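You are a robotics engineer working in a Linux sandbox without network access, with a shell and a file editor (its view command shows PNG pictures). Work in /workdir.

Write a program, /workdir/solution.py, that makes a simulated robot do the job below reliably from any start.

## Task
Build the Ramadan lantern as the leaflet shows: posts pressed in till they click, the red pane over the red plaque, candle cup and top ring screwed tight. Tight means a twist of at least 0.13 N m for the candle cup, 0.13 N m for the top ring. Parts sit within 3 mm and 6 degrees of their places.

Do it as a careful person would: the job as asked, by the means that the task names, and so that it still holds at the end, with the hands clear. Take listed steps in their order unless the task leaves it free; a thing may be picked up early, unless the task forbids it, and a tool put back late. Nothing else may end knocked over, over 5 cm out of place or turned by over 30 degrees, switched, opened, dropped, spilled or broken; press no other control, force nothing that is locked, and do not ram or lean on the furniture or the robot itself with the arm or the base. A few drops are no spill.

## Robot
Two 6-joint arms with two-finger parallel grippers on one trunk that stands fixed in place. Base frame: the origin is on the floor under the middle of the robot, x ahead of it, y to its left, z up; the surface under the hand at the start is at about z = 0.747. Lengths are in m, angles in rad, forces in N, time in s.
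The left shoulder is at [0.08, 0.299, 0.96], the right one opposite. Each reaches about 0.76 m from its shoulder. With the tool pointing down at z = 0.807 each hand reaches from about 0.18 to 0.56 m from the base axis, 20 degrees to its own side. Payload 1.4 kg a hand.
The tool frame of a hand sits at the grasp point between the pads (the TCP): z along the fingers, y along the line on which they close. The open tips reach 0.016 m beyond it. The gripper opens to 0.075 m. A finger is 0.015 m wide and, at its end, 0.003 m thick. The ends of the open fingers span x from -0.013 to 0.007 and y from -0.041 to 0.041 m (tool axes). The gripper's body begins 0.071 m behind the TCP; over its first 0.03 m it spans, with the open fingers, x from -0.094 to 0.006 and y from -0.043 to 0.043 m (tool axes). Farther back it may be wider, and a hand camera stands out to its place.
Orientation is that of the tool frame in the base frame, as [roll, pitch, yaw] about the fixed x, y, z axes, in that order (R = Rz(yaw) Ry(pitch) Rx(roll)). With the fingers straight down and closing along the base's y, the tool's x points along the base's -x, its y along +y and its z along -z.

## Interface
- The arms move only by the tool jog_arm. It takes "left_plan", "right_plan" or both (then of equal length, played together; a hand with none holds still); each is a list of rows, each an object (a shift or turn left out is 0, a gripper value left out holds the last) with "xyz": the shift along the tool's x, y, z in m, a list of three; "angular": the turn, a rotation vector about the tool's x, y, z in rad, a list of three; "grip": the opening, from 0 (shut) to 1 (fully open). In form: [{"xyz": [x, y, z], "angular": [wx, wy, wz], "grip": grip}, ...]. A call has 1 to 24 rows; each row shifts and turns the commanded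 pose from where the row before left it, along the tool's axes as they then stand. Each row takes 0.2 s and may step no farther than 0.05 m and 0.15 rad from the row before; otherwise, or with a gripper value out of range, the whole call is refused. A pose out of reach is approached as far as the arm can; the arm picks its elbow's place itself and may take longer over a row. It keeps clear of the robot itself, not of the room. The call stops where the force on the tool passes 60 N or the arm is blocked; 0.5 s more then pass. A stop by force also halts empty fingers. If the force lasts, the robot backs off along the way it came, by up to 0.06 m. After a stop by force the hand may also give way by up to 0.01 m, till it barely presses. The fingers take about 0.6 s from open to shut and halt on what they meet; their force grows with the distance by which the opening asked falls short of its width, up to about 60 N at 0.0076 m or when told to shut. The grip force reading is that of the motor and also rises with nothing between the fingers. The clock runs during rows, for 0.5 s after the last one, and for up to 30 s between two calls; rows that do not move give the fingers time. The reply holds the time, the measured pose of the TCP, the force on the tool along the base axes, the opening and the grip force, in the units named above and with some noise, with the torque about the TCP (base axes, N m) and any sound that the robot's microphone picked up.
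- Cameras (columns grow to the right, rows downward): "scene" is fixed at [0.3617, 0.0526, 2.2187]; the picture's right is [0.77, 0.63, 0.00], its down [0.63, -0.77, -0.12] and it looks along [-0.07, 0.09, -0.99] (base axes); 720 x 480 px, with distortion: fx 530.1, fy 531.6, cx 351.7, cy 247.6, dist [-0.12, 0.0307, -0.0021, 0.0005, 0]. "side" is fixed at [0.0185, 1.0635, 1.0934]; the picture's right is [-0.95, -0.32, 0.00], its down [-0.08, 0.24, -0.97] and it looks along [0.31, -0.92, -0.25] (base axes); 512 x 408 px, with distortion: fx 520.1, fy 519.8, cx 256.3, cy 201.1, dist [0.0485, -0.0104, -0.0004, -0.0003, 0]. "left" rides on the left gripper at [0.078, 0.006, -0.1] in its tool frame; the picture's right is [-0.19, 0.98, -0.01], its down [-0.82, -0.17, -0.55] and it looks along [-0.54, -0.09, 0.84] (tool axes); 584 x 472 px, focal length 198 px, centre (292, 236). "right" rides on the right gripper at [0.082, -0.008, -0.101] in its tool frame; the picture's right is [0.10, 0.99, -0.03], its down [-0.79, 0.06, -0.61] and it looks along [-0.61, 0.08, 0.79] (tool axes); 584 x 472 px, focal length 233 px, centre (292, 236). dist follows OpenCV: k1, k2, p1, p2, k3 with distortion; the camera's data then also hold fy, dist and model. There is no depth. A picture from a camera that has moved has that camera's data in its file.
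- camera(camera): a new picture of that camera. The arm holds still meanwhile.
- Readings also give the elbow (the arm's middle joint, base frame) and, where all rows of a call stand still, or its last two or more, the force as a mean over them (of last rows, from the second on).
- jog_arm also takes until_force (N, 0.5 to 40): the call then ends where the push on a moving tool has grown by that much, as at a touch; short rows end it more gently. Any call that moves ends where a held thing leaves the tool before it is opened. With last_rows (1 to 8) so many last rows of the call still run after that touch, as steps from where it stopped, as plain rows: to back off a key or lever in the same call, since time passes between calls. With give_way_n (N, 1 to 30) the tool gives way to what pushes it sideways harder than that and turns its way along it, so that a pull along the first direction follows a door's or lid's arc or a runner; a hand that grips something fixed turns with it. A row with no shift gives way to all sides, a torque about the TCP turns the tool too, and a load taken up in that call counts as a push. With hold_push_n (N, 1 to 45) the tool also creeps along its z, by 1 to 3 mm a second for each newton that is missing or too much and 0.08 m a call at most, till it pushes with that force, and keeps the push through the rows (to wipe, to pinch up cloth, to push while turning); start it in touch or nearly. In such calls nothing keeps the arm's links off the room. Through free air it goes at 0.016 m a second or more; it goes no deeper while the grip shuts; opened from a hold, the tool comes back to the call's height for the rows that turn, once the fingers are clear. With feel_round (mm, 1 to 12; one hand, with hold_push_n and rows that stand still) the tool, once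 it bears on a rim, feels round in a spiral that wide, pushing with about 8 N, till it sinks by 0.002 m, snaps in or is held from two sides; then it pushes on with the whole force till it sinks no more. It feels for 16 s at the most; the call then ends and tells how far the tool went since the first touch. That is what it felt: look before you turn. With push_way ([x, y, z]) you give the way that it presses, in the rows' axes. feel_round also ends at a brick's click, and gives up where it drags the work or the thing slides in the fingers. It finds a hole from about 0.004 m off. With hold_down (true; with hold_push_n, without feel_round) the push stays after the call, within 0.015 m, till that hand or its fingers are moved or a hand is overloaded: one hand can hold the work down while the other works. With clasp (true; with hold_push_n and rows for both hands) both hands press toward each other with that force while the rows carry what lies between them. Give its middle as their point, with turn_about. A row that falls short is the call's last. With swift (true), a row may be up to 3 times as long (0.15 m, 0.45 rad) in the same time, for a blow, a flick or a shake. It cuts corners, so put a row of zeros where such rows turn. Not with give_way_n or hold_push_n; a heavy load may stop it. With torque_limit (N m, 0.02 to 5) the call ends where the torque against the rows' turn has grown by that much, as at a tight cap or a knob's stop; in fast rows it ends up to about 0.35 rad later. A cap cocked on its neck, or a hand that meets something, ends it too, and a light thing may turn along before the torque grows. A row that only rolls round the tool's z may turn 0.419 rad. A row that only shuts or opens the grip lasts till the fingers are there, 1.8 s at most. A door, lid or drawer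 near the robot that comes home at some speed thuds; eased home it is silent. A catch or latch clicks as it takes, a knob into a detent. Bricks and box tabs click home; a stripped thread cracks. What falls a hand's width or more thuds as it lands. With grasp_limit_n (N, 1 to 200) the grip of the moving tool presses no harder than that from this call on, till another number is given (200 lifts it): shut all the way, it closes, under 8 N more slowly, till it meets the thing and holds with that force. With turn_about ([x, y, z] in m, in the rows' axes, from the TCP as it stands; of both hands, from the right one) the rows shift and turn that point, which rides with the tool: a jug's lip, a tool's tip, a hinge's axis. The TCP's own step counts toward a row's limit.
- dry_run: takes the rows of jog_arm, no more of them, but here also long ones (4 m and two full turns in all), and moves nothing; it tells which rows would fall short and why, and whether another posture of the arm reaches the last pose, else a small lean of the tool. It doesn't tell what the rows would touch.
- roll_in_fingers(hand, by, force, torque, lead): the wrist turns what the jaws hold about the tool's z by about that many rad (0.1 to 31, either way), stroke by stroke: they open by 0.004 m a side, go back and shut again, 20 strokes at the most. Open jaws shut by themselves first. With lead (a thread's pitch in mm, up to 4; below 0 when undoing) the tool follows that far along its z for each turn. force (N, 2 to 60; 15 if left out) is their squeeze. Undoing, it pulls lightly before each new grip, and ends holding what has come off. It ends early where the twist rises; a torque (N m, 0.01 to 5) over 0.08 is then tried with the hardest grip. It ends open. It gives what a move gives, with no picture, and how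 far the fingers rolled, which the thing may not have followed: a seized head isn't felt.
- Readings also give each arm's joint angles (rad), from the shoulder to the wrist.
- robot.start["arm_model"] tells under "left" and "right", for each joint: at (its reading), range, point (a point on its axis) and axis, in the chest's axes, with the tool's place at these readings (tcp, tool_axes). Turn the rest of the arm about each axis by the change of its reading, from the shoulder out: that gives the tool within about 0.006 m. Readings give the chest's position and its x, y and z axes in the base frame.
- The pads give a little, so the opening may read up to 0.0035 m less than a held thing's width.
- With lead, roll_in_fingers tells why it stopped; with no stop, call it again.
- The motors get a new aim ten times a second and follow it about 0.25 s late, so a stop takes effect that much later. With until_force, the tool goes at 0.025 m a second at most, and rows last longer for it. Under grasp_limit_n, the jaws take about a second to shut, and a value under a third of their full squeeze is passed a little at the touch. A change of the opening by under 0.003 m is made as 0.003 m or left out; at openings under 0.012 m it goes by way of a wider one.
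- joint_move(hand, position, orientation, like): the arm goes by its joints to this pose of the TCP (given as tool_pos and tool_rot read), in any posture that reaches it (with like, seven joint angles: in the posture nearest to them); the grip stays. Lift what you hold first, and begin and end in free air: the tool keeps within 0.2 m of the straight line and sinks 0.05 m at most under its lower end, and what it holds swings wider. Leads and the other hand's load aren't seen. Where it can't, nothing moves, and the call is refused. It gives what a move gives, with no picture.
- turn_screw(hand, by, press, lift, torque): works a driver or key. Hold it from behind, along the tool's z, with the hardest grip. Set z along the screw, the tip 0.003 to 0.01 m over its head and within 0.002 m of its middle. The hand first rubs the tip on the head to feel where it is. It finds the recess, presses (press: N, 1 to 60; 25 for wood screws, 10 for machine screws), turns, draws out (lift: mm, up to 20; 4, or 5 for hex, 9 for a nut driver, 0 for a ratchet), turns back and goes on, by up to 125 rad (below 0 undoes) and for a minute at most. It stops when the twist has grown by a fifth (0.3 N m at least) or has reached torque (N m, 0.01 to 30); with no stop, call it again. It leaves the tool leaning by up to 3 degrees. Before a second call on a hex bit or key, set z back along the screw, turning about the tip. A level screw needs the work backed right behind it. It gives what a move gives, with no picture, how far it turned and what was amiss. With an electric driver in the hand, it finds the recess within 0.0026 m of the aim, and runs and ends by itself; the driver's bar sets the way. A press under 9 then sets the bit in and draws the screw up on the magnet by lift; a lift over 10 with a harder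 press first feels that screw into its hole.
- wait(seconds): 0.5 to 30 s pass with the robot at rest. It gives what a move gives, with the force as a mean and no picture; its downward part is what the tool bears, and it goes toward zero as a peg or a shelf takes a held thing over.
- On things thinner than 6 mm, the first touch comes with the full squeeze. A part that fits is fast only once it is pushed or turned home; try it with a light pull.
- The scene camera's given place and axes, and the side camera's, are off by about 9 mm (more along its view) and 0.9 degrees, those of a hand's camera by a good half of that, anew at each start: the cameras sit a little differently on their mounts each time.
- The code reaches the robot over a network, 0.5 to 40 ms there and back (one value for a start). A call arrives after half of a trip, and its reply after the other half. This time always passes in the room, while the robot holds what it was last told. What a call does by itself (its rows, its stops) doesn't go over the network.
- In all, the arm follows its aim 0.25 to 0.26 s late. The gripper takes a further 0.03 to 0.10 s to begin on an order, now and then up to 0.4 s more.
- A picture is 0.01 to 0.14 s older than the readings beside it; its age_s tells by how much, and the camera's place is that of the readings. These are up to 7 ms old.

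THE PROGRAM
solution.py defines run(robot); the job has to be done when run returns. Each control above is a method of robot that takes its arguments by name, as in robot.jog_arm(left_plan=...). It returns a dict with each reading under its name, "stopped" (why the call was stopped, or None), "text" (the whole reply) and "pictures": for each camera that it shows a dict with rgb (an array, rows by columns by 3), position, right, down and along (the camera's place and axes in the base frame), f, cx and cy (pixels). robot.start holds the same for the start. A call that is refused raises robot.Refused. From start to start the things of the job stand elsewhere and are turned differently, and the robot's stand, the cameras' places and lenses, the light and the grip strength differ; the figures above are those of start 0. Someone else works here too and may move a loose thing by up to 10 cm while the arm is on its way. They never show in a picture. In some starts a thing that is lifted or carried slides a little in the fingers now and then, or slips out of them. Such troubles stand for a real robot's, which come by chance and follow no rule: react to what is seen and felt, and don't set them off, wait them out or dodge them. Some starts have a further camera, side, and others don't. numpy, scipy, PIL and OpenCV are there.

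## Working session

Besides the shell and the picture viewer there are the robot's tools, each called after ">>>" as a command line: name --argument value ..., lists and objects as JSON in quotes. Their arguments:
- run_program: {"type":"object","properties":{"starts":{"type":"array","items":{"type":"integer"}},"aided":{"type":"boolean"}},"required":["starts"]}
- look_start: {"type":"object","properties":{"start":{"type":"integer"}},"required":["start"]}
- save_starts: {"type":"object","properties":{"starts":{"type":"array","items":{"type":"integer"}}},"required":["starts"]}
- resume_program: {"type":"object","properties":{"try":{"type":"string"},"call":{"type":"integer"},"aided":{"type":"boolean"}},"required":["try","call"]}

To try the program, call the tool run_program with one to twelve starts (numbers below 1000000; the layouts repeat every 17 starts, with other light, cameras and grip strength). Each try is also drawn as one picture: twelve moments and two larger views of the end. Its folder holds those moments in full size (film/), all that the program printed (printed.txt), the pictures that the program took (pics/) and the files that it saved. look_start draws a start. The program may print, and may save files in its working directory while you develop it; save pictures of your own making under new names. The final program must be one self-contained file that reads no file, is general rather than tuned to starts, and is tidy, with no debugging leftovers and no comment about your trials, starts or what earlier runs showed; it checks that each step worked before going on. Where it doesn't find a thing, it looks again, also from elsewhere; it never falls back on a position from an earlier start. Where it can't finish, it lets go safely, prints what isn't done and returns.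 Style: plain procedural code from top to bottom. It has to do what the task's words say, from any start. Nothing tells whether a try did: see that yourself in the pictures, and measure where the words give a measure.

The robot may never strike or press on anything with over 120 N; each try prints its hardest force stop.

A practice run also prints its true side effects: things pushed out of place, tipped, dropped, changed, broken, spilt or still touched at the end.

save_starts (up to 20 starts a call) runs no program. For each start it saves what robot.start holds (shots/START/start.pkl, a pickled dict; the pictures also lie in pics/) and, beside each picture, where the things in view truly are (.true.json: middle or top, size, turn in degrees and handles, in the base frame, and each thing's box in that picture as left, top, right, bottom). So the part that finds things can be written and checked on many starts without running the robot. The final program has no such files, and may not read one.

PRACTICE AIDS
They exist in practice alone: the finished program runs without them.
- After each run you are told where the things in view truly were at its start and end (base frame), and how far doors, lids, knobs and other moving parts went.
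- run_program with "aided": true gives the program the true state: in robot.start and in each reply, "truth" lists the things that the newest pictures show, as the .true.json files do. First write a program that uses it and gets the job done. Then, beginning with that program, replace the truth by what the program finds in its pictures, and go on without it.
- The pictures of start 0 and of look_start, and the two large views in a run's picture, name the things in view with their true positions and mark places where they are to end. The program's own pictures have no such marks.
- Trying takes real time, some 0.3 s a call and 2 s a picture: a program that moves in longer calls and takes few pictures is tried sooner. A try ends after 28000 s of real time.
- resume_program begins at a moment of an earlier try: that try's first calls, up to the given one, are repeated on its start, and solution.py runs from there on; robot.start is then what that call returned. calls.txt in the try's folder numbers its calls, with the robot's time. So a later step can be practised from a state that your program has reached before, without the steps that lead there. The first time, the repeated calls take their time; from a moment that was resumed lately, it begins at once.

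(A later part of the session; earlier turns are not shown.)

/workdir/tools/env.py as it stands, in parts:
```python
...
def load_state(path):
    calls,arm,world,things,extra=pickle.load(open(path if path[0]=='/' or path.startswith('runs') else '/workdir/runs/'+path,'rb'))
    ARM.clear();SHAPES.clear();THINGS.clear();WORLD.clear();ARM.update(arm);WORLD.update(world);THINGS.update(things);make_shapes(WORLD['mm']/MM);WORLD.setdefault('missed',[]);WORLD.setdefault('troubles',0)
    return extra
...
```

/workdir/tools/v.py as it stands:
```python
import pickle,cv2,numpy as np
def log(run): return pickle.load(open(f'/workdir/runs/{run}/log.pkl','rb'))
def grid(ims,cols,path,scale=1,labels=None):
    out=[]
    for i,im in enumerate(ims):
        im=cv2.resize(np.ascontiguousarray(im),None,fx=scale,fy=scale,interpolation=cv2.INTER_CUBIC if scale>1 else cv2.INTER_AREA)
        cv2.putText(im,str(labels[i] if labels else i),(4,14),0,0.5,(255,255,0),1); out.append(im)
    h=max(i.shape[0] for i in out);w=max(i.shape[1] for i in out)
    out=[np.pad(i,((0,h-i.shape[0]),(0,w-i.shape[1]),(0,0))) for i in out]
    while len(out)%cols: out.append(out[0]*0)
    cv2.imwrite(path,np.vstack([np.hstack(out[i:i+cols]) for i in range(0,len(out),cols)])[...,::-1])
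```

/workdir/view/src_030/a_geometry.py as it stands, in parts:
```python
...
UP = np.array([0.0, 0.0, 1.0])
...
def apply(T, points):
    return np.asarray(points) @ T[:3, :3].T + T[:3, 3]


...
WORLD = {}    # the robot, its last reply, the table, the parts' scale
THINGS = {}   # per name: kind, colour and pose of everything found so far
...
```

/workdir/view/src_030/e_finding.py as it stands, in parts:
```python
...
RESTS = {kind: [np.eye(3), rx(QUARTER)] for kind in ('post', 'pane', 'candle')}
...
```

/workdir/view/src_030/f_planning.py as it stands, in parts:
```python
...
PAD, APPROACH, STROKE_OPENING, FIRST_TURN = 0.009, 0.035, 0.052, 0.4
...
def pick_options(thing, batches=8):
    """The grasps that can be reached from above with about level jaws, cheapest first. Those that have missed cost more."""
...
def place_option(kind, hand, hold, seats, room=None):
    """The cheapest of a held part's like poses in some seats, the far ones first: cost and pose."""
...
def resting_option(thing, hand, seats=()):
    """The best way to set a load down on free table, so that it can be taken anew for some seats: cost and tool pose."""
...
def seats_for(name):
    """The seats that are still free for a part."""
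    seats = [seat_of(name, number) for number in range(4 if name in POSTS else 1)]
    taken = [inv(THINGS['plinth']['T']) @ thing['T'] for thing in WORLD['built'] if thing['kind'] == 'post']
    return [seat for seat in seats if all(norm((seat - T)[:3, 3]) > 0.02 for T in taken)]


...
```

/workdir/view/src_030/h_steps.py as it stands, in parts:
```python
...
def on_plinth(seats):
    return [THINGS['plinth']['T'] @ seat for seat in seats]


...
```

```bash
cd /workdir; cat src/h_*.py
```

```text
# ---------------------------------------------------------------- looking closer

# How the lantern may have been shifted and turned on the table, and a load in the jaws.
LANTERN_ASIDE = [(aside, 0) for aside in circle(0.006, 0, 5)] + [((0, 0, 0), -0.13 * k) for k in range(-1, 6)]
LANTERN_ASIDE += product(circle(0.013, 0, 8), (0, 0.15, -0.15, -0.3))
LOAD_ASIDE = [(aside, 0) for aside in [(0, 0, 0), *circle(0.003, 0, 4) @ rx(QUARTER)]]
LOAD_ASIDE += product([(0, 0, 0), *circle(0.007, 0, 6) @ rx(QUARTER)], (0, 0.09, -0.09, 0.2, -0.2))
LOAD_ASIDE += product([(0, 0, 0), *circle(0.014, 0, 8) @ rx(QUARTER)], (0, 0.15, -0.15, 0.33, -0.33, 0.5, -0.5))
SEEN = 0.45   # the share of a thing's edges that has to be met


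def park(hand):
    travel(hand, PARKED[hand], 0)


def look_around(hand, points, others, count, known=(), steep=0, floor=0.0):
    """Views of some points from sides as unlike each other, and some known ones, as the hand can find over a floor."""
    options, views, known = viewpoints(hand, points, others, solids_now(OTHER[hand]), floor), [], list(known)
    if reading(hand, 'width') < 0.07:
        set_jaws(hand, OPEN)
    while options and len(views) < count:
        options.sort(key=lambda option: option[0] * abs(option[2][2]) ** steep
                     * min([1.5] + [norm(np.cross(option[2], way) * [1, 1, 3]) for way in known]))
        _, q, way = options.pop()
        if route(hand, posture(hand), q, OPEN, room_for(hand), None, 0 if views else 20):
            travel(hand, q, 2)
            views.append({**look(hand), 'slack': 1.0})
            known.append(way)
    require(views, f'the {hand} hand finds no place to look from')
    return views


def look_at(points, others, count, floor, steep=0):
    """Views of some points from the nearer of the empty hands."""
    hands = sorted((hand for hand in HANDS if not ARM[hand]['load']), key=lambda hand: norm(points.mean(0) - foot(hand)))
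    park(OTHER[hands[0]])
    return look_around(hands[0], points, others, count, steep=steep, floor=floor)


def loose_parts():
    return [thing for thing in all_but(*WORLD['built'], *(arm['load'] for arm in ARM.values())) if thing['kind'] in GRIPS]


def look_closer(thing):
    """Fits a part to close views; tells whether it is about where it was thought to be. Notes which of its
    neighbours have gone."""
    views = look_at(skin(thing)[::3], all_but(thing), 3, skin(thing)[:, 2].max())
    before = thing['T']  # DEV
    score = settle(thing, views)
    note('closer', thing['name'], score, (thing['T'] - before)[:3, 3] * 1000, np.degrees(rotvec((thing['T'] @ inv(before))[:3, :3])))  # DEV
    keep('closer' + thing['name'], views)  # DEV
    for other in loose_parts():
        plain = [view for view in views if share_seen(view, skin(other)[::3], all_but(other)) > 0.8]
        if other is not thing and plain and norm(middle(other) - middle(thing)) < 0.2:
            other['gone'] = fit([other], plain, (2, 2, 1, 0.3, 0.3, 2), (4, 3, 2))[0] < 0.3
            note('   gone', other['name'], level=1 if other['gone'] else 9)  # DEV
    thing['gone'] = score < 0.62
    return not thing['gone']


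def locate(name):
    """Looks for a part where it was last seen, in a seat near that, round that place, then all over the bench."""
    spots, views = list(apply(bench()[0], [(x, 0.25, 0) for x in (0.7, 0.45, 0.95, 0.2)])), []
    if name in THINGS:
        thing = THINGS[name]
        last, seats = np.r_[middle(thing)[:2], WORLD['table']], on_plinth(seats_for(name))
        spots = sorted([last, *spots], key=lambda spot: norm(spot - last))
        for thing['T'] in [T for T in seats if norm(T[:2, 3] - last[:2]) < 0.02] + [thing['T']]:
            if look_closer(thing):
                return thing
    for spot in spots:
        views += look_at(spot + circle(0.14, 0.02), [], 6, WORLD['table'] + 0.135, steep=2)
        keep('search' + name, views)  # DEV
        if not find_parts([name], views, patch_around(spot, 0.21), fallen=True) and look_closer(THINGS[name]):
            return THINGS[name]
    require(False, f'the {name} is not to be seen')


def find_lantern():
    """Finds the lantern anew, from over it, when it has been moved."""
    built, before = WORLD['built'], THINGS['plinth']['T']
    top = max(skin(thing)[:, 2].max() for thing in built)
    views, patch = look_at(before[:3, 3] + circle(0.14, 0.02), [], 6, top, steep=1), patch_around(before[:3, 3], 0.21)
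    keep('lantern', views)  # DEV
    move_to(built, raised(before, -1))
    places = places_by_body('plinth', [np.eye(3)], patch, colour_volume(views, 'brass', patch, LAYERS) ** 3)
    starts = [T @ pose(rz(k * QUARTER)) for T in [before, *places] for k in range(4)]
    score = fit_from([raised(T, WORLD['table'] - T[2, 3]) for T in starts], built, views[:3], (6, 6, 2, 0.3, 0.3, 15), (8, 6, 4, 3, 2))
    note('found lantern', score, (built[0]['T'] - before)[:3, 3] * 1000)  # DEV
    built[0]['gone'] = score < SEEN or not turn_to_plaque(views)
    if built[0]['gone']:
        move_to(built, before)
    require(not built[0]['gone'], 'the lantern or its plaque is not to be seen')


def register(views):
    """Fits the lantern to each view in turn, and moves the earlier views along with it."""
    plinth = THINGS['plinth']
    for n, view in enumerate(views):
        before = plinth['T']
        level = pose(rz(bearing(before[:, 0])), [*before[:2, 3], WORLD['table']])
        starts = [before] + [level @ pose(rz(turn), aside) for aside, turn in LANTERN_ASIDE]
        score = fit_from(starts, WORLD['built'], [view], (4, 4, 2, 0.4, 0.4, 3), enough=0.76)
        note('   lantern', view['hand'], WORLD['fits'], score, (plinth['T'] - before)[:3, 3] * 1000, np.degrees(rotvec((plinth['T'] @ inv(before))[:3, :3])), level=2)  # DEV
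        plinth['gone'] = score < SEEN
        if plinth['gone']:
            keep('nolantern', views)  # DEV
            move_to(WORLD['built'], before)
        require(not plinth['gone'], 'the lantern is not where it was')
        for earlier in views[:n]:
            earlier['T'] = plinth['T'] @ inv(before) @ earlier['T']
            ARM[earlier['hand']]['amend'] = plinth['T'] @ inv(before) @ ARM[earlier['hand']]['amend']
    return views


def measure_load(hand, views):
    """Measures how the load lies in the hand."""
    thing, T = ARM[hand]['load'], tool(hand)
    across = unit(np.cross(T[:3, 1], thing['T'][:3, 2]))
    pads = pose(np.column_stack([across, T[:3, 1], np.cross(across, T[:3, 1])]), apply(T, PAD * UP))
    spin = 10 if thing['kind'] in ('ring', 'roof') else 1.2
    starts = [pads @ pose(ry(turn), aside) @ inv(pads) @ thing['T'] for aside, turn in LOAD_ASIDE]
    score = fit_from(starts, [thing], views, (2, 1.5, 2, 1.2, 3, spin), frame=pads, enough=0.64)
    slid = inv(starts[0]) @ thing['T']
    note('   held', WORLD['fits'], score, slid[:3, 3] * 1000, np.degrees(rotvec(slid[:3, :3])), level=2)  # DEV
    keep('measure', views)  # DEV
    require(score > 0.33, f"the {thing['name']} can't be made out in the hand")
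    thing['hold'] = inv(T) @ thing['T']
    require(norm(slid[:3, 3]) < 0.012 and slid[2, 2] > np.cos(0.15), f"the {thing['name']} has slid in the jaws")


def measure(hand):
    """Measures with both cameras where the lantern stands and how the load lies in the hand."""
    measure_load(hand, register([look(OTHER[hand]), look(hand)]))


def on_plinth(seats):
    return [THINGS['plinth']['T'] @ seat for seat in seats]


def misfit(thing, seat):
    """Where a part's foot is, seen from its seat."""
    return (inv(THINGS['plinth']['T'] @ seat) @ thing['T'])[:3, 3]


def sits_in(thing, seat):
    """Whether a part is down in its seat; a nut need only be on its stud."""
    off, highest = inv(THINGS['plinth']['T'] @ seat) @ thing['T'], 0.0075 if thing['kind'] in SCREWED else 0.003
    return norm(off[:2, 3]) < 0.003 and off[2, 3] < highest and off[2, 2] > np.cos(0.1)


# ---------------------------------------------------------------- taking and passing

def rise(hand, height, way=UP):
    """Draws the tool away in a straight line, as far as the arm allows."""
    T = ARM[hand]['goal']
    while height > 0 and joints_for(hand, shift(*0.005 * way) @ T, 0.01) is not None:
        T, height = shift(*0.005 * way) @ T, height - 0.005
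    if T is not ARM[hand]['goal']:
        glide(hand, T)


def way_out(hand, T, thing, way):
    """How far the open jaws have to go from a pose to be clear of a part."""
    jaws, own, back = apply(T, gripper(hand, 0)['skin']), solids_of([thing]), APPROACH
    while distance(jaws + back * way, own).min() < 0.01 and joints_for(hand, shift(*(back + 0.005) * way) @ T) is not None:
        back += 0.005
    return back


def close_on(thing, option, way):
    """Comes to a part against a way, looks at it once more, and grips it."""
    hand, T = option['hand'], thing['T'] @ option['at']
    set_jaws(hand, option['opening'])
    back = way_out(hand, T, thing, way)
    travel(hand, joints_for(hand, shift(*back * way) @ T, 0.01), 2)
    views = [look(hand)]
    before = thing['T']  # DEV
    score = fit([thing], views, (3, 3, 1, 0.3, 0.3, 1), (6, 4, 3, 2))[0]
    note('pregrasp', score, contrast(thing, views), (thing['T'] - before)[:3, 3] * 1000)  # DEV
    keep('pregrasp', views)  # DEV
    T = thing['T'] @ option['at']
    WORLD['missed'].append(T)
    require(score + min(contrast(thing, views), 0.3) > SEEN, f"the {thing['name']} is no longer there")
    home_in(hand, shift(*(back - 0.007) * way) @ T, 1.5 * MM)
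    home_in(hand, shift(*0.005 * way) @ T, 0.8 * MM)
    glide(hand, T, 0.003)
    set_jaws(hand, 0, 30 if thing['kind'] in ('pane', 'candle') else 200)
    brief(hand, 'gripped', option['width'])  # DEV
    width = reading(hand, 'width')
    require(width > 0.001 and abs(width + 0.0008 - option['width']) < 0.004, f"the {thing['name']} isn't in the jaws")
    WORLD['missed'].pop()
    thing.update(hold=option['hold'], width=width, fast=False)
    ARM[OTHER[hand]]['load'], ARM[hand]['load'] = None, thing


def let_go(hand, thing, way=UP):
    ARM[hand]['load'] = None
    set_jaws(hand, reading(hand, 'width') + 0.012)
    rise(hand, way_out(hand, tool(hand), thing, way), way)


def take(thing, option):
    hand = option['hand']
    park(OTHER[hand])
    close_on(thing, option, UP)
    glide(hand, raised(ARM[hand]['goal'], 0.025), 0.004)
    rise(hand, 0.1)


def hand_over(giver, option, T):
    """Holds the load out at a pose, where the other hand looks at it and takes it."""
    thing, taker = ARM[giver]['load'], option['hand']
    note('handover', giver, apply(option['at'], PAD * UP) * 1000, option['at'][:3, 2])  # DEV
    park(taker)
    travel(giver, joints_for(giver, T), 2)
    measure_load(giver, look_around(taker, skin(thing)[::3], all_but(thing), 3))
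    close_on(thing, option, -(thing['T'] @ option['at'])[:3, 2])
    let_go(giver, thing, -tool(giver)[:3, 2])
    park(giver)


def put_down(hand, T):
    note('putdown', T[:3, 3], T[:3, 2])  # DEV
    park(OTHER[hand])
    travel(hand, joints_for(hand, raised(T, APPROACH)))
    home_in(hand, raised(T, 0.006), MM)
    glide(hand, T, 0.002, still=1)
    let_go(hand, ARM[hand]['load'])


def holder():
    return next((hand for hand in HANDS if ARM[hand]['load']), None)


def regrip(seats):
    """Passes the load to the other hand, or sets it down another way round, if it can't be put in as it is held.
    Tells whether it did."""
    hand = holder()
    thing = ARM[hand]['load']
    cost = place_option(thing['kind'], hand, thing['hold'], seats, obstacles(all_but(thing)))[0]
    if cost < HAND_OVER:
        return False
    meeting = hand_over_option(thing, hand, seats) if thing['kind'] in ('post', 'pane', 'candle') else None
    if meeting:
        hand_over(hand, *meeting)
        return True
    better, T = resting_option(thing, hand, seats)
    if better < cost:
        put_down(hand, T)
    return better < cost


# ---------------------------------------------------------------- placing

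def bring(hand, seats):
    """Carries the load over the handiest of some seats, turned as suits the hand, and sets the other camera on it."""
    thing = ARM[hand]['load']
    park(OTHER[hand])
    cost, T = place_option(thing['kind'], hand, thing['hold'], seats, room_for(hand))
    require(cost < np.inf, f"the {thing['name']} can't be put in with this grip")
    travel(hand, joints_for(hand, raised(T @ inv(thing['hold']), DEPTH[thing['kind']] * WORLD['mm'] + 0.02)))
    points = apply(thing['T'], np.vstack([square(0.01, 0.01), square(0.01, -0.015), square(0.03, -0.01)]))
    own = unit(points.mean(0) - (tool(hand) @ ARM[hand]['mount'])[:3, 3])
    look_around(OTHER[hand], points, all_but(thing), 1, [own])
    return inv(THINGS['plinth']['T']) @ T


def over(hand, seat, height):
    """The tool's pose that holds the load at a height over its seat."""
    return THINGS['plinth']['T'] @ raised(seat, height) @ inv(ARM[hand]['load']['hold'])


def start_in(hand, seat):
    """Sets the load into the mouth of its seat."""
    thing = ARM[hand]['load']
    mouth = DEPTH[thing['kind']] * WORLD['mm']
    measure(hand)
    home_in(hand, over(hand, seat, mouth + 0.005), MM)
    for tries in range(8):
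        measure(hand)
        note('   at', misfit(thing, seat) * 1000 - [0, 0, mouth * 1000])  # DEV
        aside = shift(*rz(2.4 * tries)[:, 0] * 0.5 * MM * np.sqrt(tries)) @ seat
        home_in(hand, over(hand, aside, mouth + 0.002))
        glide(hand, over(hand, aside, mouth - 0.005), MM, still=1)
        brief(hand, '   tap', misfit(thing, seat) * 1000 - [0, 0, mouth * 1000])  # DEV
        measure(hand)
        note('   seen', misfit(thing, seat) * 1000 - [0, 0, mouth * 1000])  # DEV
        if misfit(thing, seat)[2] < mouth - 0.0025 and norm(misfit(thing, seat)[:2]) < 0.003:
            return
        glide(hand, over(hand, seat, mouth + 0.004))
    require(False, f"the {thing['name']} doesn't go in")


def push_home(hand, seat):
    """Lowers the load to the bottom of its seat; a post is pressed till it clicks."""
    thing = ARM[hand]['load']
    for height in misfit(thing, seat)[2] * np.array([0.92, 0.8, 0.55, 0.25, 0] if thing['kind'] == 'pane' else [0]):
        glide(hand, over(hand, seat, height), 0.003)
        brief(hand, '   down', misfit(thing, seat) * 1000)  # DEV
        require(misfit(thing, seat)[2] < height + 0.005, f"the {thing['name']} sticks")
    if thing['kind'] == 'post':
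        for force in (6, 11, 17, 24, 32, 40, 48):
            if not thing['fast']:
                glide(hand, over(hand, seat, 0), force=force, still=1)
                brief(hand, '   press', force)  # DEV
        glide(hand, over(hand, seat, 0))
        require(thing['fast'], f"the {thing['name']} doesn't click")


def add_to_lantern(thing, seat):
    """From now on a part counts as part of the lantern."""
    off, kind = inv(THINGS['plinth']['T'] @ seat) @ thing['T'], thing['kind']
    thing['T'] = THINGS['plinth']['T'] @ seat @ (pose(rz(bearing(off[:, 0])), off[2, 3] * UP) if kind in SCREWED else pose())
    WORLD['built'].append(thing)


def check_seat(hand, thing, seat):
    """Looks whether a part that was let go sits in its seat."""
    views = register([look(OTHER[hand]), look(hand)])
    score = fit_from([thing['T'], *on_plinth([seat])], [thing], views, (2, 2, 4, 1.5, 1.5, 4))
    off = inv(*on_plinth([seat])) @ thing['T']  # DEV
    note('seated', thing['name'], score, off[:3, 3] * 1000, np.degrees(rotvec(off[:3, :3])))  # DEV
    keep('seated' + thing['name'], views)  # DEV
    require(score > SEEN and sits_in(thing, seat), f"the {thing['name']} doesn't sit right")
    add_to_lantern(thing, seat)


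def put_on(name):
    """Finds a part, takes it and puts it into its seat."""
    seats = seats_for(name)
    for _ in range(4):
        if not holder():
            thing = locate(name)
            for seat in seats:
                if sits_in(thing, seat) and (thing['kind'] != 'post' or thing.get('fast')):
                    return add_to_lantern(thing, seat)
            cost, option = transfer(thing['kind'], pick_options(thing), on_plinth(seats), obstacles(all_but(thing)))
            require(option, f'no hand can take the {name}')
            note('option', cost, option['hand'], np.degrees(np.arccos(-option['at'][2, 2])))  # DEV
            take(thing, option)
        if not regrip(on_plinth(seats)):
            break
    hand, thing = holder(), THINGS[name]
    require(hand, f'no good grip on the {name} is found')
    seat = bring(hand, on_plinth(seats))
    checkpoint('over' + name, (hand, seat))  # DEV
    start_in(hand, seat)
    if name in SCREWED:
        thing['fast'], seat = True, pose(rz(-FIRST_TURN)) @ seat
        twist(hand, middle(thing), FIRST_TURN, 3)
        glide(hand, ARM[hand]['goal'])
    else:
        push_home(hand, seat)
    let_go(hand, thing)
    check_seat(hand, thing, seat)
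    tell(thing['kind'], name, 'plinth')  # DEV


# ---------------------------------------------------------------- screwing

TIGHT = 0.25   # N m more than it takes to run a nut down; the job asks for 0.13


def grip_point(thing):
    return apply(thing['T'], (GRIPS['cup'][0][0] if thing['kind'] == 'cup' else LOOP_MIDDLE + 2) * WORLD['mm'] * UP)


def reach_for(hand, thing, heading, tilt):
    """Brings the open jaws round the cup or the ring on the lantern."""
    park(OTHER[hand])
    set_jaws(hand, STROKE_OPENING)
    travel(hand, joints_for(hand, raised(grasp(grip_point(thing), heading, tilt), APPROACH), 0.01))
    register([look(hand)])
    glide(hand, raised(grasp(grip_point(thing), heading, tilt), APPROACH - 0.005))
    glide(hand, grasp(grip_point(thing), heading, tilt), 0.008)


def get_hold(hand, thing, heading, tilt):
    """Grips the cup or the ring on its stud. The jaws turn the ring's loop flat or crosswise to them."""
    views = register([look(hand)])
    before = thing['T']  # DEV
    score = fit([thing], views, (0.01, 0.01, 1, 0.01, 0.01, 5), frame=thing['T'])[0]
    note('   on stud', score, misfit(thing, seat_of(thing['name'])) * 1000, np.degrees(rotvec((thing['T'] @ inv(before))[:3, :3])))  # DEV
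    keep('stud', views)  # DEV
    tell(thing['name'], 'plinth')  # DEV
    home_in(hand, grasp(grip_point(thing), heading, tilt), 0.8 * MM)
    set_jaws(hand, 0)
    require(score > 0.2 and reading(hand, 'width') > 0.002, f"the {thing['name']} isn't in the jaws")
    thing['T'] = thing['T'] @ pose(rz(heading + QUARTER * (reading(hand, 'width') > 0.02) - bearing(thing['T'][:, 0])))


def stroke(hand, thing, angle, torques, snug=False):
    """Turns a nut by up to an angle, in short steps once it is snug. A push keeps the plinth from turning along.
    Returns how far it was turned and whether it is tight."""
    turned, excess, push = 0, [0, 0], 22
    while turned < angle - 0.01 and sum(excess[-2:]) < 2 * TIGHT:
        free = excess[-1] < 0.08 and not snug
        step, push = min(0.37 if free else 0.05, angle - turned), min(push + 2 * (not free), 38)
        twist(hand, grip_point(thing), step, 10 if free else push)
        thing['T'], turned = thing['T'] @ pose(rz(-step)), turned + step
        torques.append(reading(hand, 'wrist_torque')[2])
        excess.append(torques[-1] - min(np.median(torques + [0.05] * 20), 0.1))
    note('stroke', hand, angle, torques[2 - len(excess):], reading(hand, 'width'), reading(hand, 'force'))  # DEV
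    twist(hand, grip_point(thing), -0.1 * excess[-1])
    return turned - 0.1 * excess[-1], sum(excess[-2:]) >= 2 * TIGHT


def screw_tight(name):
    thing, torques = THINGS[name], []
    room = obstacles(all_but(thing))
    (worth, tilt, first, last), hand = max((stroke_option(hand, grip_point(thing), room), hand) for hand in HANDS)
    note('strokes', hand, worth, tilt)  # DEV
    require(worth > 0, f'no hand can turn the {name}')
    heading = (first + last) / 2
    reach_for(hand, thing, heading, tilt)
    for _ in range(30):
        start = first - (first - bearing(thing['T'][:, 0])) % QUARTER * (name == 'ring')
        twist(hand, grip_point(thing), heading - start)
        get_hold(hand, thing, start, tilt)
        turned, tight = stroke(hand, thing, start - last, torques)
        heading = start - turned
        set_jaws(hand, STROKE_OPENING)
        if tight:
            twist(hand, grip_point(thing), heading - (first + last) / 2)
            rise(hand, 0.04)
            fit([thing], register([look(hand)]), (0.01, 0.01, 1, 0.01, 0.01, 5), frame=thing['T'])
            tell(name, 'plinth', 'roof')  # DEV
            note('down by', misfit(thing, seat_of(name)) * 1000)  # DEV
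            require(misfit(thing, seat_of(name))[2] < 0.0035, f'the {name} jams before it is down')
            return
    require(False, f"the {name} doesn't get tight")


def slide_plinth():
    """Slides the plinth by its cup to where the hands reach it well, turning it clockwise only, and feels
    whether the cup is still tight."""
    plinth, cup, spot = THINGS['plinth'], THINGS['cup'], building_spot()
    room, ways = obstacles(all_but(plinth, cup)), []
    for hand, tilt, turn in product(HANDS, (0.25, 0, 0.5, 0.75), np.linspace(-1.8, 1.8, 13)):
        heading = bearing(middle(cup) - foot(hand)) + turn
        at = inv(plinth['T']) @ grasp(grip_point(cup), heading, tilt)
        cost = sum(cost_of(hand, T @ at, (0, APPROACH), STROKE_OPENING, room)
                   for T in (plinth['T'], spot, spot @ pose(rz(-FIRST_TURN))))
        ways.append((cost + (tilt - 0.25) ** 2 + 0.02 * turn ** 2, hand, heading, tilt))
    cost, hand, heading, tilt = min(ways)
    note('slide', cost, hand, (spot - plinth['T'])[:3, 3] * 1000, rotvec((spot @ inv(plinth['T']))[:3, :3]))  # DEV
    if cost < np.inf:
        reach_for(hand, cup, heading, tilt)
        get_hold(hand, cup, heading, tilt)
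        glide(hand, spot @ inv(plinth['T']) @ ARM[hand]['goal'], 0.006)
        move_to(WORLD['built'], spot)
        home_in(hand, ARM[hand]['goal'], 2 * MM)
        _, tight = stroke(hand, cup, FIRST_TURN, [], snug=True)
        let_go(hand, cup)
        register([look(hand)])
        tell('cup', 'plinth')  # DEV
        if not tight:
            screw_tight('cup')


# ---------------------------------------------------------------- the job

def back_off():
    """Lifts the hands clear; they let go of all but a loose load."""
    for hand in sorted(HANDS, key=lambda hand: bool(ARM[hand]['load'])):
        load, fingers = ARM[hand]['load'], apply(tool(hand), [PAD * UP])
        nearest = min(THINGS.values(), key=lambda thing: distance(fingers, solids_of([thing]))[0], default=None)
        if load and not load['fast']:
            rise(hand, max(skin(thing)[:, 2].max() for thing in WORLD['built']) + 0.03 - skin(load)[:, 2].min())
        elif nearest and distance(fingers, solids_of([nearest]))[0] < 0.025:
            let_go(hand, nearest, -tool(hand)[:3, 2] if nearest is ARM[OTHER[hand]]['load'] else UP)


def persist(step, *arguments):
    """Does a step, and begins it anew if something goes wrong; tells whether it got done."""
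    for tries in range(7):
        try:
            if tries:
                back_off()
            if WORLD['built'] and THINGS['plinth'].get('gone'):
                find_lantern()
            step(*arguments)
            return True
        except (RuntimeError, WORLD['robot'].Refused) as trouble:
            print(f'Trouble: {trouble}.')
            WORLD['troubles'] += 1
            checkpoint(f"trouble{DEV['calls']}")  # DEV
    return False


def leave():
    """Sets down what a hand still holds, and takes the hands away."""
    back_off()
    if holder():
        cost, T = resting_option(ARM[holder()]['load'], holder())
        require(cost < np.inf, 'there is no place to set the load down')
        put_down(holder(), T)
    for hand in HANDS:
        park(hand)


def build():
    """Puts the parts on in the leaflet's order; returns those that it couldn't."""
    posts = sorted(POSTS, key=lambda name: min(norm(middle(THINGS[name]) - foot(hand)) for hand in HANDS) if name in THINGS else 1)
    names = ['cup', 'candle', *posts, *WORLD['panes'], 'roof', 'ring']
    for n, name in enumerate(names):
        if name in WORLD.setdefault('done', []): continue  # DEV
        if not persist(put_on, name) or name in SCREWED and not persist(screw_tight, name):
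            return names[n:]
        if name == 'cup':
            persist(slide_plinth)
        WORLD['done'].append(name)  # DEV
        checkpoint(name)  # DEV
    return []


def run(robot):
    wake(robot)
    undone = build() if persist(survey, []) else ['whole lantern']
    persist(leave)
    print('Not done: the ' + ', '.join(undone) + '.' if undone else 'The lantern is built.')
```

```bash
cd /workdir; cat tools/env.py; cat tools/mk.py; cat dev/dev.py 2>/dev/null | head -120; ls dev; ls runs/030_start25 | head -80; tail -40 runs/030_start25/log.txt
```

```text
import os
os.environ['OPENBLAS_NUM_THREADS']='1'
import sys,glob,pickle,time
sys.path.insert(0,'/workdir/tools')
from v import grid
for f in sorted(glob.glob('/workdir/src/*.py')): exec(compile(open(f).read(),f,'exec'))
cv2.setNumThreads(1)
np.set_printoptions(precision=2,suppress=True,linewidth=200)
VERB=[1]
def note(*a,level=1):
    if level<=VERB[0]: print(*[round(float(x),3) if isinstance(x,(float,np.floating)) else x for x in a])
def short(n): return n.replace('lantern ', '').replace(' glass pane', '').replace('corner ', '').replace('candle cup', 'cup').replace('top ', '')
def load_survey(s):
    arm,views=pickle.load(open(sorted(glob.glob(f'/workdir/runs/*_start{s}/survey.pkl'))[0],'rb'))
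    ARM.clear();SHAPES.clear();THINGS.clear();WORLD.clear();ARM.update(arm);WORLD['errors']=np.zeros(48)
    for h in HANDS: ARM[h].update(arm_from(np.zeros(24),h))
    WORLD.update(furniture=TRUNK,missed=[],troubles=0,table=0.75)
    for v in views: v['other']=(PARKED[OTHER[v['hand']]],0.075);v['slack']=0.2
    place_views(views);make_shapes(1.0)
    th={}
    for v in views:
        for t in v.pop('truth') or []:
            L=th.setdefault(short(t['name']),[])
            if all(norm(np.array(t['centre'])-u['centre'])>0.01 for u in L): L.append(t)
    return views,th
def load_cal(s):
    views,th=load_survey(s);arm,WORLD['errors'],P=pickle.load(open(f'/workdir/view/cal/{s}.pkl','rb'));[ARM[h].update(arm_from(x,h)) for h,x in zip(HANDS,WORLD['errors'].reshape(2,-1))];place_views(views)
    return views,th,P
def draw(v,things,zoom=4,pad=14,size=360):
    M=[]
    for t in things:
        o=outline(t['kind'],apply(inv(t['T']),v['T'][:3,3]));M.append(apply(t['T'],o[:,:3]))
    M=np.vstack(M);ok=~hidden(M,v['T'][:3,3],np.vstack([solids_of(things),in_the_way(v,all_but(*things))]))
    uv=project(v,M);a=np.clip(uv.min(0)-pad,0,[570,460]).astype(int);b=np.clip(uv.max(0)+pad,a+8,[584,472]).astype(int)
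    zoom=size/max(b-a)
    im=cv2.resize((255*(v['rgb'][a[1]:b[1],a[0]:b[0]]/255.)**0.8).astype(np.uint8),None,fx=zoom,fy=zoom,interpolation=cv2.INTER_CUBIC)
    for p in (uv[ok]-a+0.5)*zoom-0.5:
        if np.abs(p).max()<5000: cv2.circle(im,tuple(np.round(p*16).astype(int)),12,(0,255,255),-1,cv2.LINE_AA,4)
    return im[::-1,::-1]
def load_stage(s,tag='p'):
    views,th,P=load_cal(s);a,w,t=pickle.load(open(f'/workdir/view/cal/{tag}{s}.pkl','rb'))[:3];ARM.update(a);WORLD.update(w);THINGS.update(t);place_views(views);make_shapes(w['mm']/MM)
    return views,th,P
def load_state(path):
    calls,arm,world,things,extra=pickle.load(open(path if path[0]=='/' or path.startswith('runs') else '/workdir/runs/'+path,'rb'))
    ARM.clear();SHAPES.clear();THINGS.clear();WORLD.clear();ARM.update(arm);WORLD.update(world);THINGS.update(things);make_shapes(WORLD['mm']/MM);WORLD.setdefault('missed',[]);WORLD.setdefault('troubles',0)
    return extra
def load_keep(path,first=0):
    views=load_state(path);d=os.path.dirname(path if path[0]=='/' or path.startswith('runs') else '/workdir/runs/'+path)
    F=sorted((f for f in glob.glob(d+'/pics/*.png') if '/000_' not in f),key=lambda f:int(os.path.basename(f).split('_')[0]))
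    for v in views: v.setdefault('slack',1.0 if 'closer' in path else 0.2);v['rgb']=cv2.imread(F[v['pic']])[...,::-1].copy()
    return views
"""mk.py final | mk.py dev [experiment.py]"""
import sys,glob
src=''.join(open(f).read() for f in sorted(glob.glob('/workdir/src/*.py')))
if sys.argv[1]=='final':
    src=''.join(l for l in src.splitlines(True) if not l.rstrip().endswith('# DEV'))
else:
    src="import os\nos.environ['OPENBLAS_NUM_THREADS']='1'\n"+src+open('/workdir/dev/harness.py').read()
    if len(sys.argv)>2: src+=open(sys.argv[2]).read()
    src+='''
_run = run
def run(robot):
    import sys
    out = sys.stdout; sys.stdout = open('log.txt', 'w')
    try: _run(Proxy(robot))
    except Exception: print(traceback.format_exc())
    checkpoint('end'); sys.stdout.close(); sys.stdout = out
    L = [l for l in open('log.txt') if not l.startswith('#') and not l.startswith('  ') and l.strip()]
    print('built', [t['name'] for t in WORLD['built']]); print(''.join(L)[-500:])
'''
open('/workdir/solution.py','w').write(src)
compile(src,'solution.py','exec')
aid.py
base.py
cal.py
edge.py
harness.py
x1.py
x2.py
x3.py
x4.py
x5.py
x6.py
x7.py
y1.py
z1.py
z2.py
z3.py
z4.py
z5.py
z6.py
z7.py
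z8.py
z9.py
calls.txt
film
film.png
keep_0088_survey.pkl
keep_0094_closercup.pkl
keep_0097_pregrasp.pkl
keep_0110_measure.pkl
keep_0115_measure.pkl
keep_0121_measure.pkl
keep_0127_seatedcup.pkl
keep_0136_stud.pkl
keep_0154_stud.pkl
keep_0171_stud.pkl
keep_0189_stud.pkl
keep_0206_stud.pkl
keep_0224_stud.pkl
keep_0241_stud.pkl
keep_0259_stud.pkl
keep_0279_stud.pkl
keep_0297_stud.pkl
keep_0316_closercandle.pkl
keep_0319_pregrasp.pkl
keep_0333_measure.pkl
keep_0337_measure.pkl
keep_0347_measure.pkl
keep_0352_seatedcandle.pkl
keep_0362_closerpost1.pkl
keep_0365_pregrasp.pkl
keep_0379_measure.pkl
keep_0383_measure.pkl
keep_0393_measure.pkl
keep_0401_seatedpost1.pkl
keep_0410_closerpost4.pkl
keep_0413_pregrasp.pkl
keep_0429_measure.pkl
keep_0433_measure.pkl
keep_0443_measure.pkl
keep_0451_seatedpost4.pkl
keep_0461_closerpost3.pkl
keep_0464_pregrasp.pkl
keep_0478_measure.pkl
keep_0483_measure.pkl
keep_0493_measure.pkl
keep_0501_seatedpost3.pkl
keep_0510_closerpost2.pkl
keep_0513_pregrasp.pkl
keep_0527_measure.pkl
keep_0533_measure.pkl
keep_0537_measure.pkl
keep_0547_seatedpost2.pkl
keep_0557_closerblue.pkl
keep_0560_pregrasp.pkl
keep_0584_measure.pkl
keep_0589_measure.pkl
keep_0596_measure.pkl
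keep_0605_seatedblue.pkl
keep_0615_closeryellow.pkl
keep_0618_pregrasp.pkl
keep_0642_measure.pkl
keep_0646_measure.pkl
keep_0653_measure.pkl
keep_0662_seatedyellow.pkl
keep_0672_closergreen.pkl
keep_0675_pregrasp.pkl
keep_0699_measure.pkl
keep_0705_measure.pkl
keep_0715_measure.pkl
keep_0718_measure.pkl
keep_0727_measure.pkl
keep_0730_measure.pkl
keep_0740_measure.pkl
keep_0749_seatedgreen.pkl
keep_0758_closerred.pkl
keep_0761_pregrasp.pkl
keep_0770_closerred.pkl
keep_0773_pregrasp.pkl
keep_0797_measure.pkl
keep_0802_measure.pkl
keep_0809_measure.pkl
keep_0818_seatedred.pkl
#914 gripped 0.023 F [1.28 1.76 1.28] M [0.0, -0.06, -0.04] w 0.02
Trouble: the ring can't be put in with this grip.
#916 == trouble916: sim 1314s real 1866s cpu 175s pics 219
Trouble: the ring can't be put in with this grip.
#917 == trouble917: sim 1318s real 1874s cpu 177s pics 219
Trouble: the ring can't be put in with this grip.
Traceback (most recent call last):
  File "solution.py", line 2040, in persist
    step(*arguments)
    ~~~~^^^^^^^^^^^^
  File "solution.py", line 1903, in put_on
    seat = bring(hand, on_plinth(seats))
  File "solution.py", line 1818, in bring
    require(cost < np.inf, f"the {thing['name']} can't be put in with this grip")
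    ~~~~~~~^^^^^^^^^^^^^^^^^^^^^^^^^^^^^^^^^^^^^^^^^^^^^^^^^^^^^^^^^^^^^^^^^^^^^^
  File "solution.py", line 1373, in require
    raise RuntimeError(trouble)
RuntimeError: the ring can't be put in with this grip

During handling of the above exception, another exception occurred:

Traceback (most recent call last):
  File "solution.py", line 2127, in run
    try: _run(Proxy(robot))
         ~~~~^^^^^^^^^^^^^^
  File "solution.py", line 2077, in run
    undone = build() if persist(survey, []) else ['whole lantern']
             ~~~~~^^
  File "solution.py", line 2066, in build
    if not persist(put_on, name) or name in SCREWED and not persist(screw_tight, name):
           ~~~~~~~^^^^^^^^^^^^^^
  File "solution.py", line 2045, in persist
    checkpoint(f"trouble{DEV['calls']}")  # DEV
    ~~~~~~~~~~^^^^^^^^^^^^^^^^^^^^^^^^^^
  File "solution.py", line 2105, in checkpoint
    if DEV['n'] > DEV['retries']: raise KeyError('too many troubles')
                                  ^^^^^^^^^^^^^^^^^^^^^^^^^^^^^^^^^^^
KeyError: 'too many troubles'

#917 == end: sim 1318s real 1875s cpu 178s pics 219
```

```bash
cd /workdir; cat dev/harness.py; cat tools/t3.py; cat tools/lg.py; grep -n "" runs/030_start25/log.txt | tail -75 | head -48; ls runs/030_start25 | grep -i -e ring -e trouble
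```

```text
import os, pickle, time, traceback
np.set_printoptions(precision=2, suppress=True, linewidth=220)
cv2.setNumThreads(1)
DEV = {'calls': 0, 'pics': 0, 'level': 2, 't0': time.time(), 'truth': {}, 'n': 0, 'retries': 3}
def short(n): return n.replace('lantern ', '').replace(' glass pane', '').replace('corner ', '').replace('candle cup', 'cup').replace('top ', '')
def note(*a, level=1):
    if level <= DEV['level']: print(f"#{DEV['calls']}", *[round(float(x), 3) if isinstance(x, (float, np.floating)) else x for x in a], flush=True)
class Proxy:
    def __init__(self, robot): self.robot = robot; self.start = robot.start; self.Refused = robot.Refused
    def __getattr__(self, name):
        def call(**kw):
            r = getattr(self.robot, name)(**kw); DEV['calls'] += 1; DEV['pics'] += name == 'camera'
            if name == 'camera' and r.get('truth'): DEV['truth'] = r['truth']
            extra = {k: v for k, v in r.items() if not k.startswith(('left_', 'right_', 'chest')) and 'allow a turn' not in k and k not in ('text', 'pictures', 'truth', 'time', 'arm_model') and v is not None}
            if extra and name != 'camera': note('   >>', str(extra)[:400])
            return r
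        return call
def tell(*names):
    note('   TRUE', [(short(t['name']), t['centre'], t.get('yaw'), t.get('tilt')) for t in DEV['truth'] if short(t['name']) in names])
def state():
    return (DEV['calls'], ARM, {k: v for k, v in WORLD.items() if k != 'robot'} | {'reply': {k: v for k, v in WORLD['reply'].items() if k != 'pictures'}}, THINGS)
def checkpoint(tag, extra=None):
    DEV['n'] = DEV['n'] + 1 if tag.startswith('trouble') else DEV['n'] if tag.startswith('over') else 0
    if DEV['n'] > DEV['retries']: raise KeyError('too many troubles')
    pickle.dump(state() + (extra,), open(f"state_{tag.replace(' ', '')}.pkl", 'wb'))
    note(f"== {tag}: sim {WORLD['reply']['time']:.0f}s real {time.time() - DEV['t0']:.0f}s cpu {time.process_time():.0f}s pics {DEV['pics']}")
def keep(tag, views):
    small = [{**v, 'rgb': None} for v in views]
    pickle.dump(state() + (small,), open(f"keep_{DEV['calls']:04d}_{tag.replace(' ', '')}.pkl", 'wb'))
_look = look
def look(hand):
    v = _look(hand); v['pic'] = DEV['pics'] - 1; return v
def restore(robot, path):
    DEV['calls'], arm, world, things, extra = pickle.load(open('/workdir/runs/' + path, 'rb'))
    ARM.update(arm); WORLD.update(world, robot=robot); THINGS.update(things); make_shapes(WORLD['mm'] / MM)
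    [a.setdefault('amend', np.eye(4)) for a in ARM.values()]; WORLD.setdefault('missed', []); WORLD.setdefault('troubles', 0)
    return extra
def brief(hand, *tag):
    r = WORLD['reply']
    note(*tag, 'F', np.array(r.get(hand + '_mean force', r[hand + '_force'])), 'M', r[hand + '_wrist_torque'], 'w', r[hand + '_width'])
exec(open('/workdir/tools/env.py').read())
VERB[0]=0
def d(o): return f"{o['hand'][0]}{np.degrees(np.arctan2(-o['at'][2,0],-o['at'][2,2])):.0f}"+(f"@{apply(o['at'],PAD*UP)[2]/WORLD['mm']:.0f}" if abs(apply(o['at'],PAD*UP)[2]/WORLD['mm']-GRIPS[thing['kind']][0][0])>4 else '')+(f"s{np.degrees(norm(rotvec((o['at']@o['hold'])[:3,:3]))):.0f}" if norm(rotvec((o['at']@o['hold'])[:3,:3]))>0.01 else '')
for s in map(int,sys.argv[1:]):
    views,th,P=load_stage(s,'d');mm=WORLD['mm'];WORLD['panes']=read_leaflet(views);pl=THINGS['plinth'];WORLD['built']=[pl]
    out=[];t=time.time()
    for n in ['cup','candle','post 1','post 2','post 3','post 4',*WORLD['panes'],'roof','ring']:
        if n=='candle':
            out.append('cupstroke %.1f'%max(stroke_option(h,pl['T'][:3,3]+0.043*UP,obstacles(all_but(THINGS['cup'])))[0] for h in HANDS))
            t0=time.time();T=building_spot();out.append(f"[{time.time()-t0:.0f}s move {norm((T-pl['T'])[:3,3])*1000:.0f} r {[round(1000*norm((T[:3,3]-foot(h))[:2])) for h in HANDS]}]");pl['T']=T;THINGS['cup']['T']=T@seat_of('cup')
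        thing=THINGS[n];seats=[pl['T']@x for x in seats_for(n)];po=pick_options(thing);room=obstacles(all_but(thing))
        c,o=transfer(thing['kind'],po,seats,room)
        if not o or c>0.7: out.append(f"{n[:2]} "+(f"{c:.1f}{d(o)}"+(f" gap{1000*clearance(o['hand'],joints_for(o['hand'],thing['T']@o['at']),o['opening'],room):.1f} y{(thing['T']@o['at'])[2,1]:.2f}" if c>3 else '') if o else f'NONE({len(po)})'))
        for k in range(3):
            if not o or place_option(thing['kind'],o['hand'],o['hold'],seats,room)[0]<HAND_OVER: break
            thing.update(hold=o['hold'],width=o['width']);t0=time.time()
            if n=='ring':
                c,thing['T']=resting_option(thing,o['hand'],seats)
                if c<np.inf: thing['T']=thing['T']@thing['hold'];c2,o=transfer('ring',pick_options(thing),seats,room)
                out.append(f"lay {c:.1f} {d(o)} up{thing['T'][2,2] if c<np.inf else 0:.1f} ({time.time()-t0:.0f}s)");break
            m=hand_over_option(thing,o['hand'],seats);o=m and m[0]
            out.append(f"->{d(o) if o else 'FAIL'}({time.time()-t0:.0f}s)")
        thing['T']=seat=seats[0];WORLD['built'].append(thing)
    out.append('stroke %.1f'%max(stroke_option(h,seat[:3,3]+0.03*UP,obstacles(all_but(thing)))[0] for h in HANDS))
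    print(s,round(time.time()-t),' '.join(out),flush=True)
"""compact digest of a run's log"""
import sys,re,glob
for d in sorted(sum([glob.glob(f'/workdir/runs/{a}*') for a in sys.argv[1:]],[])):
    print('=====',d.split('/')[-1]);cur=[];lan=[];held=[];taps=0;st=[];fmax=0
    for l in open(d+'/log.txt'):
        w=l.replace('[',' ').replace(']',' ').split()
        if not w: continue
        if not l.startswith('#'):
            if not l.startswith('  ') and 'Traceback' not in l: cur.append('!!'+l.strip()[:110])
            continue
        k=w[1]
        if k=='closer': cur.append('cl'+[x for x in w[2:] if '.' in x][0][:4])
        elif k=='option': cur.append(f'{w[3][0]}{float(w[4]):.0f}/{w[2][:4]}')
        elif k=='pregrasp': cur.append(f'pg{w[2][:4]}+{w[3][:4]}')
        elif k=='gripped': cur.append('w'+w[-1][2:])
        elif k=='lantern': lan.append((float(w[4]),int(w[3])))
        elif k=='held': held.append((float(w[3]),int(w[2])))
        elif k=='tap': taps+=1
        elif k=='seated':
            v=[x for x in w[2:] if '.' in x];cur.append('seat'+v[0][:4]+' z'+v[3])
        elif k=='stroke': st.append(l)
        elif k=='strokes': cur.append(' '.join(w[1:]))
        elif k=='>>' and 'snap' not in l: cur.append('>>'+l[10:70].strip())
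        elif k=='==':
            if w[2].startswith(('over','on','trouble')): continue
            if st: cur.append(f"{len(st)} strokes "+' '.join(re.search(r'\[(.*?)\]',st[-1]).group(1).replace(',','').split()[-6:]))
            if lan: cur.append('lan %.2f/%d'%(min(lan)[0],max(t for _,t in lan)))
            if held: cur.append('held %.2f/%d taps %d F%.0f'%(min(held)[0],max(t for _,t in held),taps,fmax))
            i=w.index('sim');print(w[0],' '.join(w[2:i]),w[i+1],(w[i+3]+' '+w[i+5] if w[2]=='end:' else ''),' '.join(cur));cur=[];lan=[];held=[];taps=0;st=[];fmax=0
        if 'F' in w and k in('tap','down'): i=w.index('F');fmax=max(fmax,*[abs(float(x)) for x in w[i+1:i+4]])
368:#818 seated red 0.622 [-0.21 -0.04 -0.16] [0.1  0.35 0.23]
369:#818    TRUE [('plinth', [0.351, 0.46, 0.774], -101.0, 0), ('red', [0.309, 0.469, 0.836], 79.0, 0)]
370:#818 == red: sim 1162s real 1647s cpu 154s pics 198
371:#827 closer roof 0.942 [-0.65  3.31 -1.34] [-0.13  0.15  0.57]
372:#827 option 0.178 left 15.0
373:#830 pregrasp 0.69 0.352 [ 0.71  0.41 -0.62]
374:#846 gripped 0.043 F [ 1.43 -0.44  1.27] M [-0.14, -0.21, -0.01] w 0.042
375:#852 == overroof: sim 1218s real 1698s cpu 157s pics 203
376:#854    lantern right 2 0.782 [ 2.    0.73 -0.4 ] [0.26 0.06 0.14]
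377:#854    lantern left 44 0.623 [-2.12 -1.37  1.95] [-0.04 -0.13 -0.42]
378:#854    held 1 0.632 [-0.69 -0.52  3.37] [ 0.11 -0.06  0.52]
379:#859    lantern right 1 0.756 [ 0.01  0.03 -0.31] [-0.4  -0.14 -0.01]
380:#859    lantern left 8 0.673 [ 0.27 -0.05 -0.37] [ 0.55  0.35 -0.08]
381:#859    held 1 0.634 [ 0.21  0.17 -0.6 ] [ 0.24  0.02 -0.03]
382:#859    at [-0.95  0.05  5.54]
383:#867    tap [ 0.69  0.53 -3.85] F [-0.1  0.9 -3. ] M [-0.01, 0.04, 0.01] w 0.042
384:#869    lantern right 0 0.841 [-0.04  0.44 -0.47] [ 0.03  0.02 -0.02]
385:#869    lantern left 10 0.646 [-0.07 -0.4   0.69] [-0.16 -0.04  0.02]
386:#869    held 3 0.627 [-0.37 -0.46  0.9 ] [-0.09  0.09 -0.38]
387:#869    seen [ 0.56 -0.22 -3.17]
388:#870    down [-0.81  1.11  1.36] F [ 0.7  0.4 -1.6] M [-0.03, 0.01, 0.01] w 0.042
389:#874    lantern right 0 0.842 [ 0.04  0.13 -0.08] [ 0.1   0.04 -0.02]
390:#874    lantern left 9 0.662 [-0.84 -0.37  0.4 ] [ 0.01 -0.18  0.07]
391:#874 seated roof 0.535 [0.31 0.64 0.82] [-0.15 -0.03  0.12]
392:#874    TRUE [('plinth', [0.351, 0.46, 0.774], -101.0, 0), ('roof', [0.352, 0.46, 0.93], -12.0, 0)]
393:#874 == roof: sim 1238s real 1730s cpu 164s pics 211
394:#883 closer ring 0.912 [ 0.08  2.46 -0.76] [ 0.07 -4.62  8.03]
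395:#883 option 6.184 left 79.986
396:#886 pregrasp 0.574 0.295 [-1.55  0.52 -0.35]
397:#897 gripped 0.023 F [ 0.16 -0.86 10.2 ] M [0.1, -0.05, -0.03] w 0.016
398:Trouble: the ring isn't in the jaws.
399:#897 == trouble897: sim 1280s real 1812s cpu 169s pics 215
400:#906 closer ring 0.979 [-1.73 -0.39  0.57] [21.68 23.44 -3.6 ]
401:#906 option 9.5 left 101.496
402:#909 pregrasp 0.599 0.268 [-1.36  0.46  0.46]
403:#914 gripped 0.023 F [1.28 1.76 1.28] M [0.0, -0.06, -0.04] w 0.02
404:Trouble: the ring can't be put in with this grip.
405:#916 == trouble916: sim 1314s real 1866s cpu 175s pics 219
406:Trouble: the ring can't be put in with this grip.
407:#917 == trouble917: sim 1318s real 1874s cpu 177s pics 219
408:Trouble: the ring can't be put in with this grip.
409:Traceback (most recent call last):
410:  File "solution.py", line 2040, in persist
411:    step(*arguments)
412:    ~~~~^^^^^^^^^^^^
413:  File "solution.py", line 1903, in put_on
414:    seat = bring(hand, on_plinth(seats))
415:  File "solution.py", line 1818, in bring
keep_0883_closerring.pkl
keep_0906_closerring.pkl
state_trouble761.pkl
state_trouble897.pkl
state_trouble916.pkl
state_trouble917.pkl
```

```bash
cd /workdir; cat tools/show.py; T=ring python3 tools/show.py 030_start25 0883 0886 0906 0909 2>&1 | tail -3; cat > tools/u1.py <<'E'
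exec(open('/workdir/tools/env.py').read())
load_state('030_start25/state_trouble916.pkl')
t=THINGS['ring'];print(t['hold']);print('axis in tool',t['hold'][:3,2],'normal in tool',t['hold'][:3,1])
seats=on_plinth(seats_for('ring'))
t0=time.time();print(resting_option(t,'left',seats),time.time()-t0)
for R in RESTS['ring']: print(R[2])
load_state('030_start25/keep_0906_closerring.pkl');print(THINGS['ring']['T'],WORLD['table'])
load_state('030_start25/keep_0883_closerring.pkl');print(THINGS['ring']['T'],WORLD['table'])
for o in pick_options(THINGS['ring'])[:8]:
    T=THINGS['ring']['T']@o['at'];print(o['hand'],round(o['cost'],1),T[2,:3],apply(o['at'],PAD*UP)*1000,o['opening'],place_option('ring',o['hand'],o['hold'],seats)[0])
E
python3 tools/u1.py
```

```text
exec(open('/workdir/tools/env.py').read())
ims=[]
for pat in sys.argv[2:]:
  for f in sorted(glob.glob(f'runs/{sys.argv[1]}*/keep_*{pat}*.pkl')):
    views=load_keep(f);L=[a['load'] for a in ARM.values() if a['load']]
    if os.environ.get('T'): L=[THINGS[n] for n in os.environ['T'].split(',')]
    if os.environ.get('B') or not L: L=L+WORLD['built']
    ims+=[draw(v,L,size=int(os.environ.get('S',380)),pad=int(os.environ.get('P',14))) for v in views]
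grid(ims,int(os.environ.get('C',4)),'view/a.png')
[[ 0.07 -0.19 -0.98  0.01]
 [ 0.94  0.33  0.   -0.  ]
 [ 0.33 -0.92  0.2   0.01]
 [ 0.    0.    0.    1.  ]]
axis in tool [-0.98  0.    0.2 ] normal in tool [-0.19  0.33 -0.92]
(inf, None) 1.526925802230835
[ 0.    0.97 -0.24]
[0.56 0.82 0.12]
[-0.56  0.82  0.12]
[0. 0. 1.]
[[-0.63  0.3   0.72  0.11]
 [ 0.76  0.02  0.65  0.77]
 [ 0.18  0.95 -0.24  0.77]
 [ 0.    0.    0.    1.  ]] 0.7556173194040399
[[-0.64 -0.11  0.76  0.11]
 [ 0.68  0.39  0.62  0.77]
 [-0.36  0.91 -0.18  0.77]
 [ 0.    0.    0.    1.  ]] 0.7556173194040399
left 5.1 [ 0.33  0.47 -0.82] [-3.78  3.15  7.05] 0.03352229604841968 0.21767675369992107
left 5.4 [ 0.01  0.47 -0.88] [-3.77  3.14  5.23] 0.03082607563577633 inf
left 5.6 [ 0.1   0.47 -0.88] [-1.94  1.6   5.96] 0.03249196419798096 inf
left 5.7 [ 0.1   0.47 -0.88] [-3.18  2.62  5.81] 0.034319824486362754 inf
left 6.3 [ 0.28  0.51 -0.81] [-3.96  2.98  6.8 ] 0.03710302882332058 0.33352844387865116
left 7.2 [ 0.28  0.38 -0.88] [-3.5   3.53  6.75] 0.03099806797954084 0.2555161044930584
left 7.5 [-0.19  0.52 -0.83] [-3.65  2.7   4.08] 0.03469508237393904 inf
left 7.5 [ 0.05  0.55 -0.84] [-1.63  1.12  5.87] 0.03384250501935312 inf
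```

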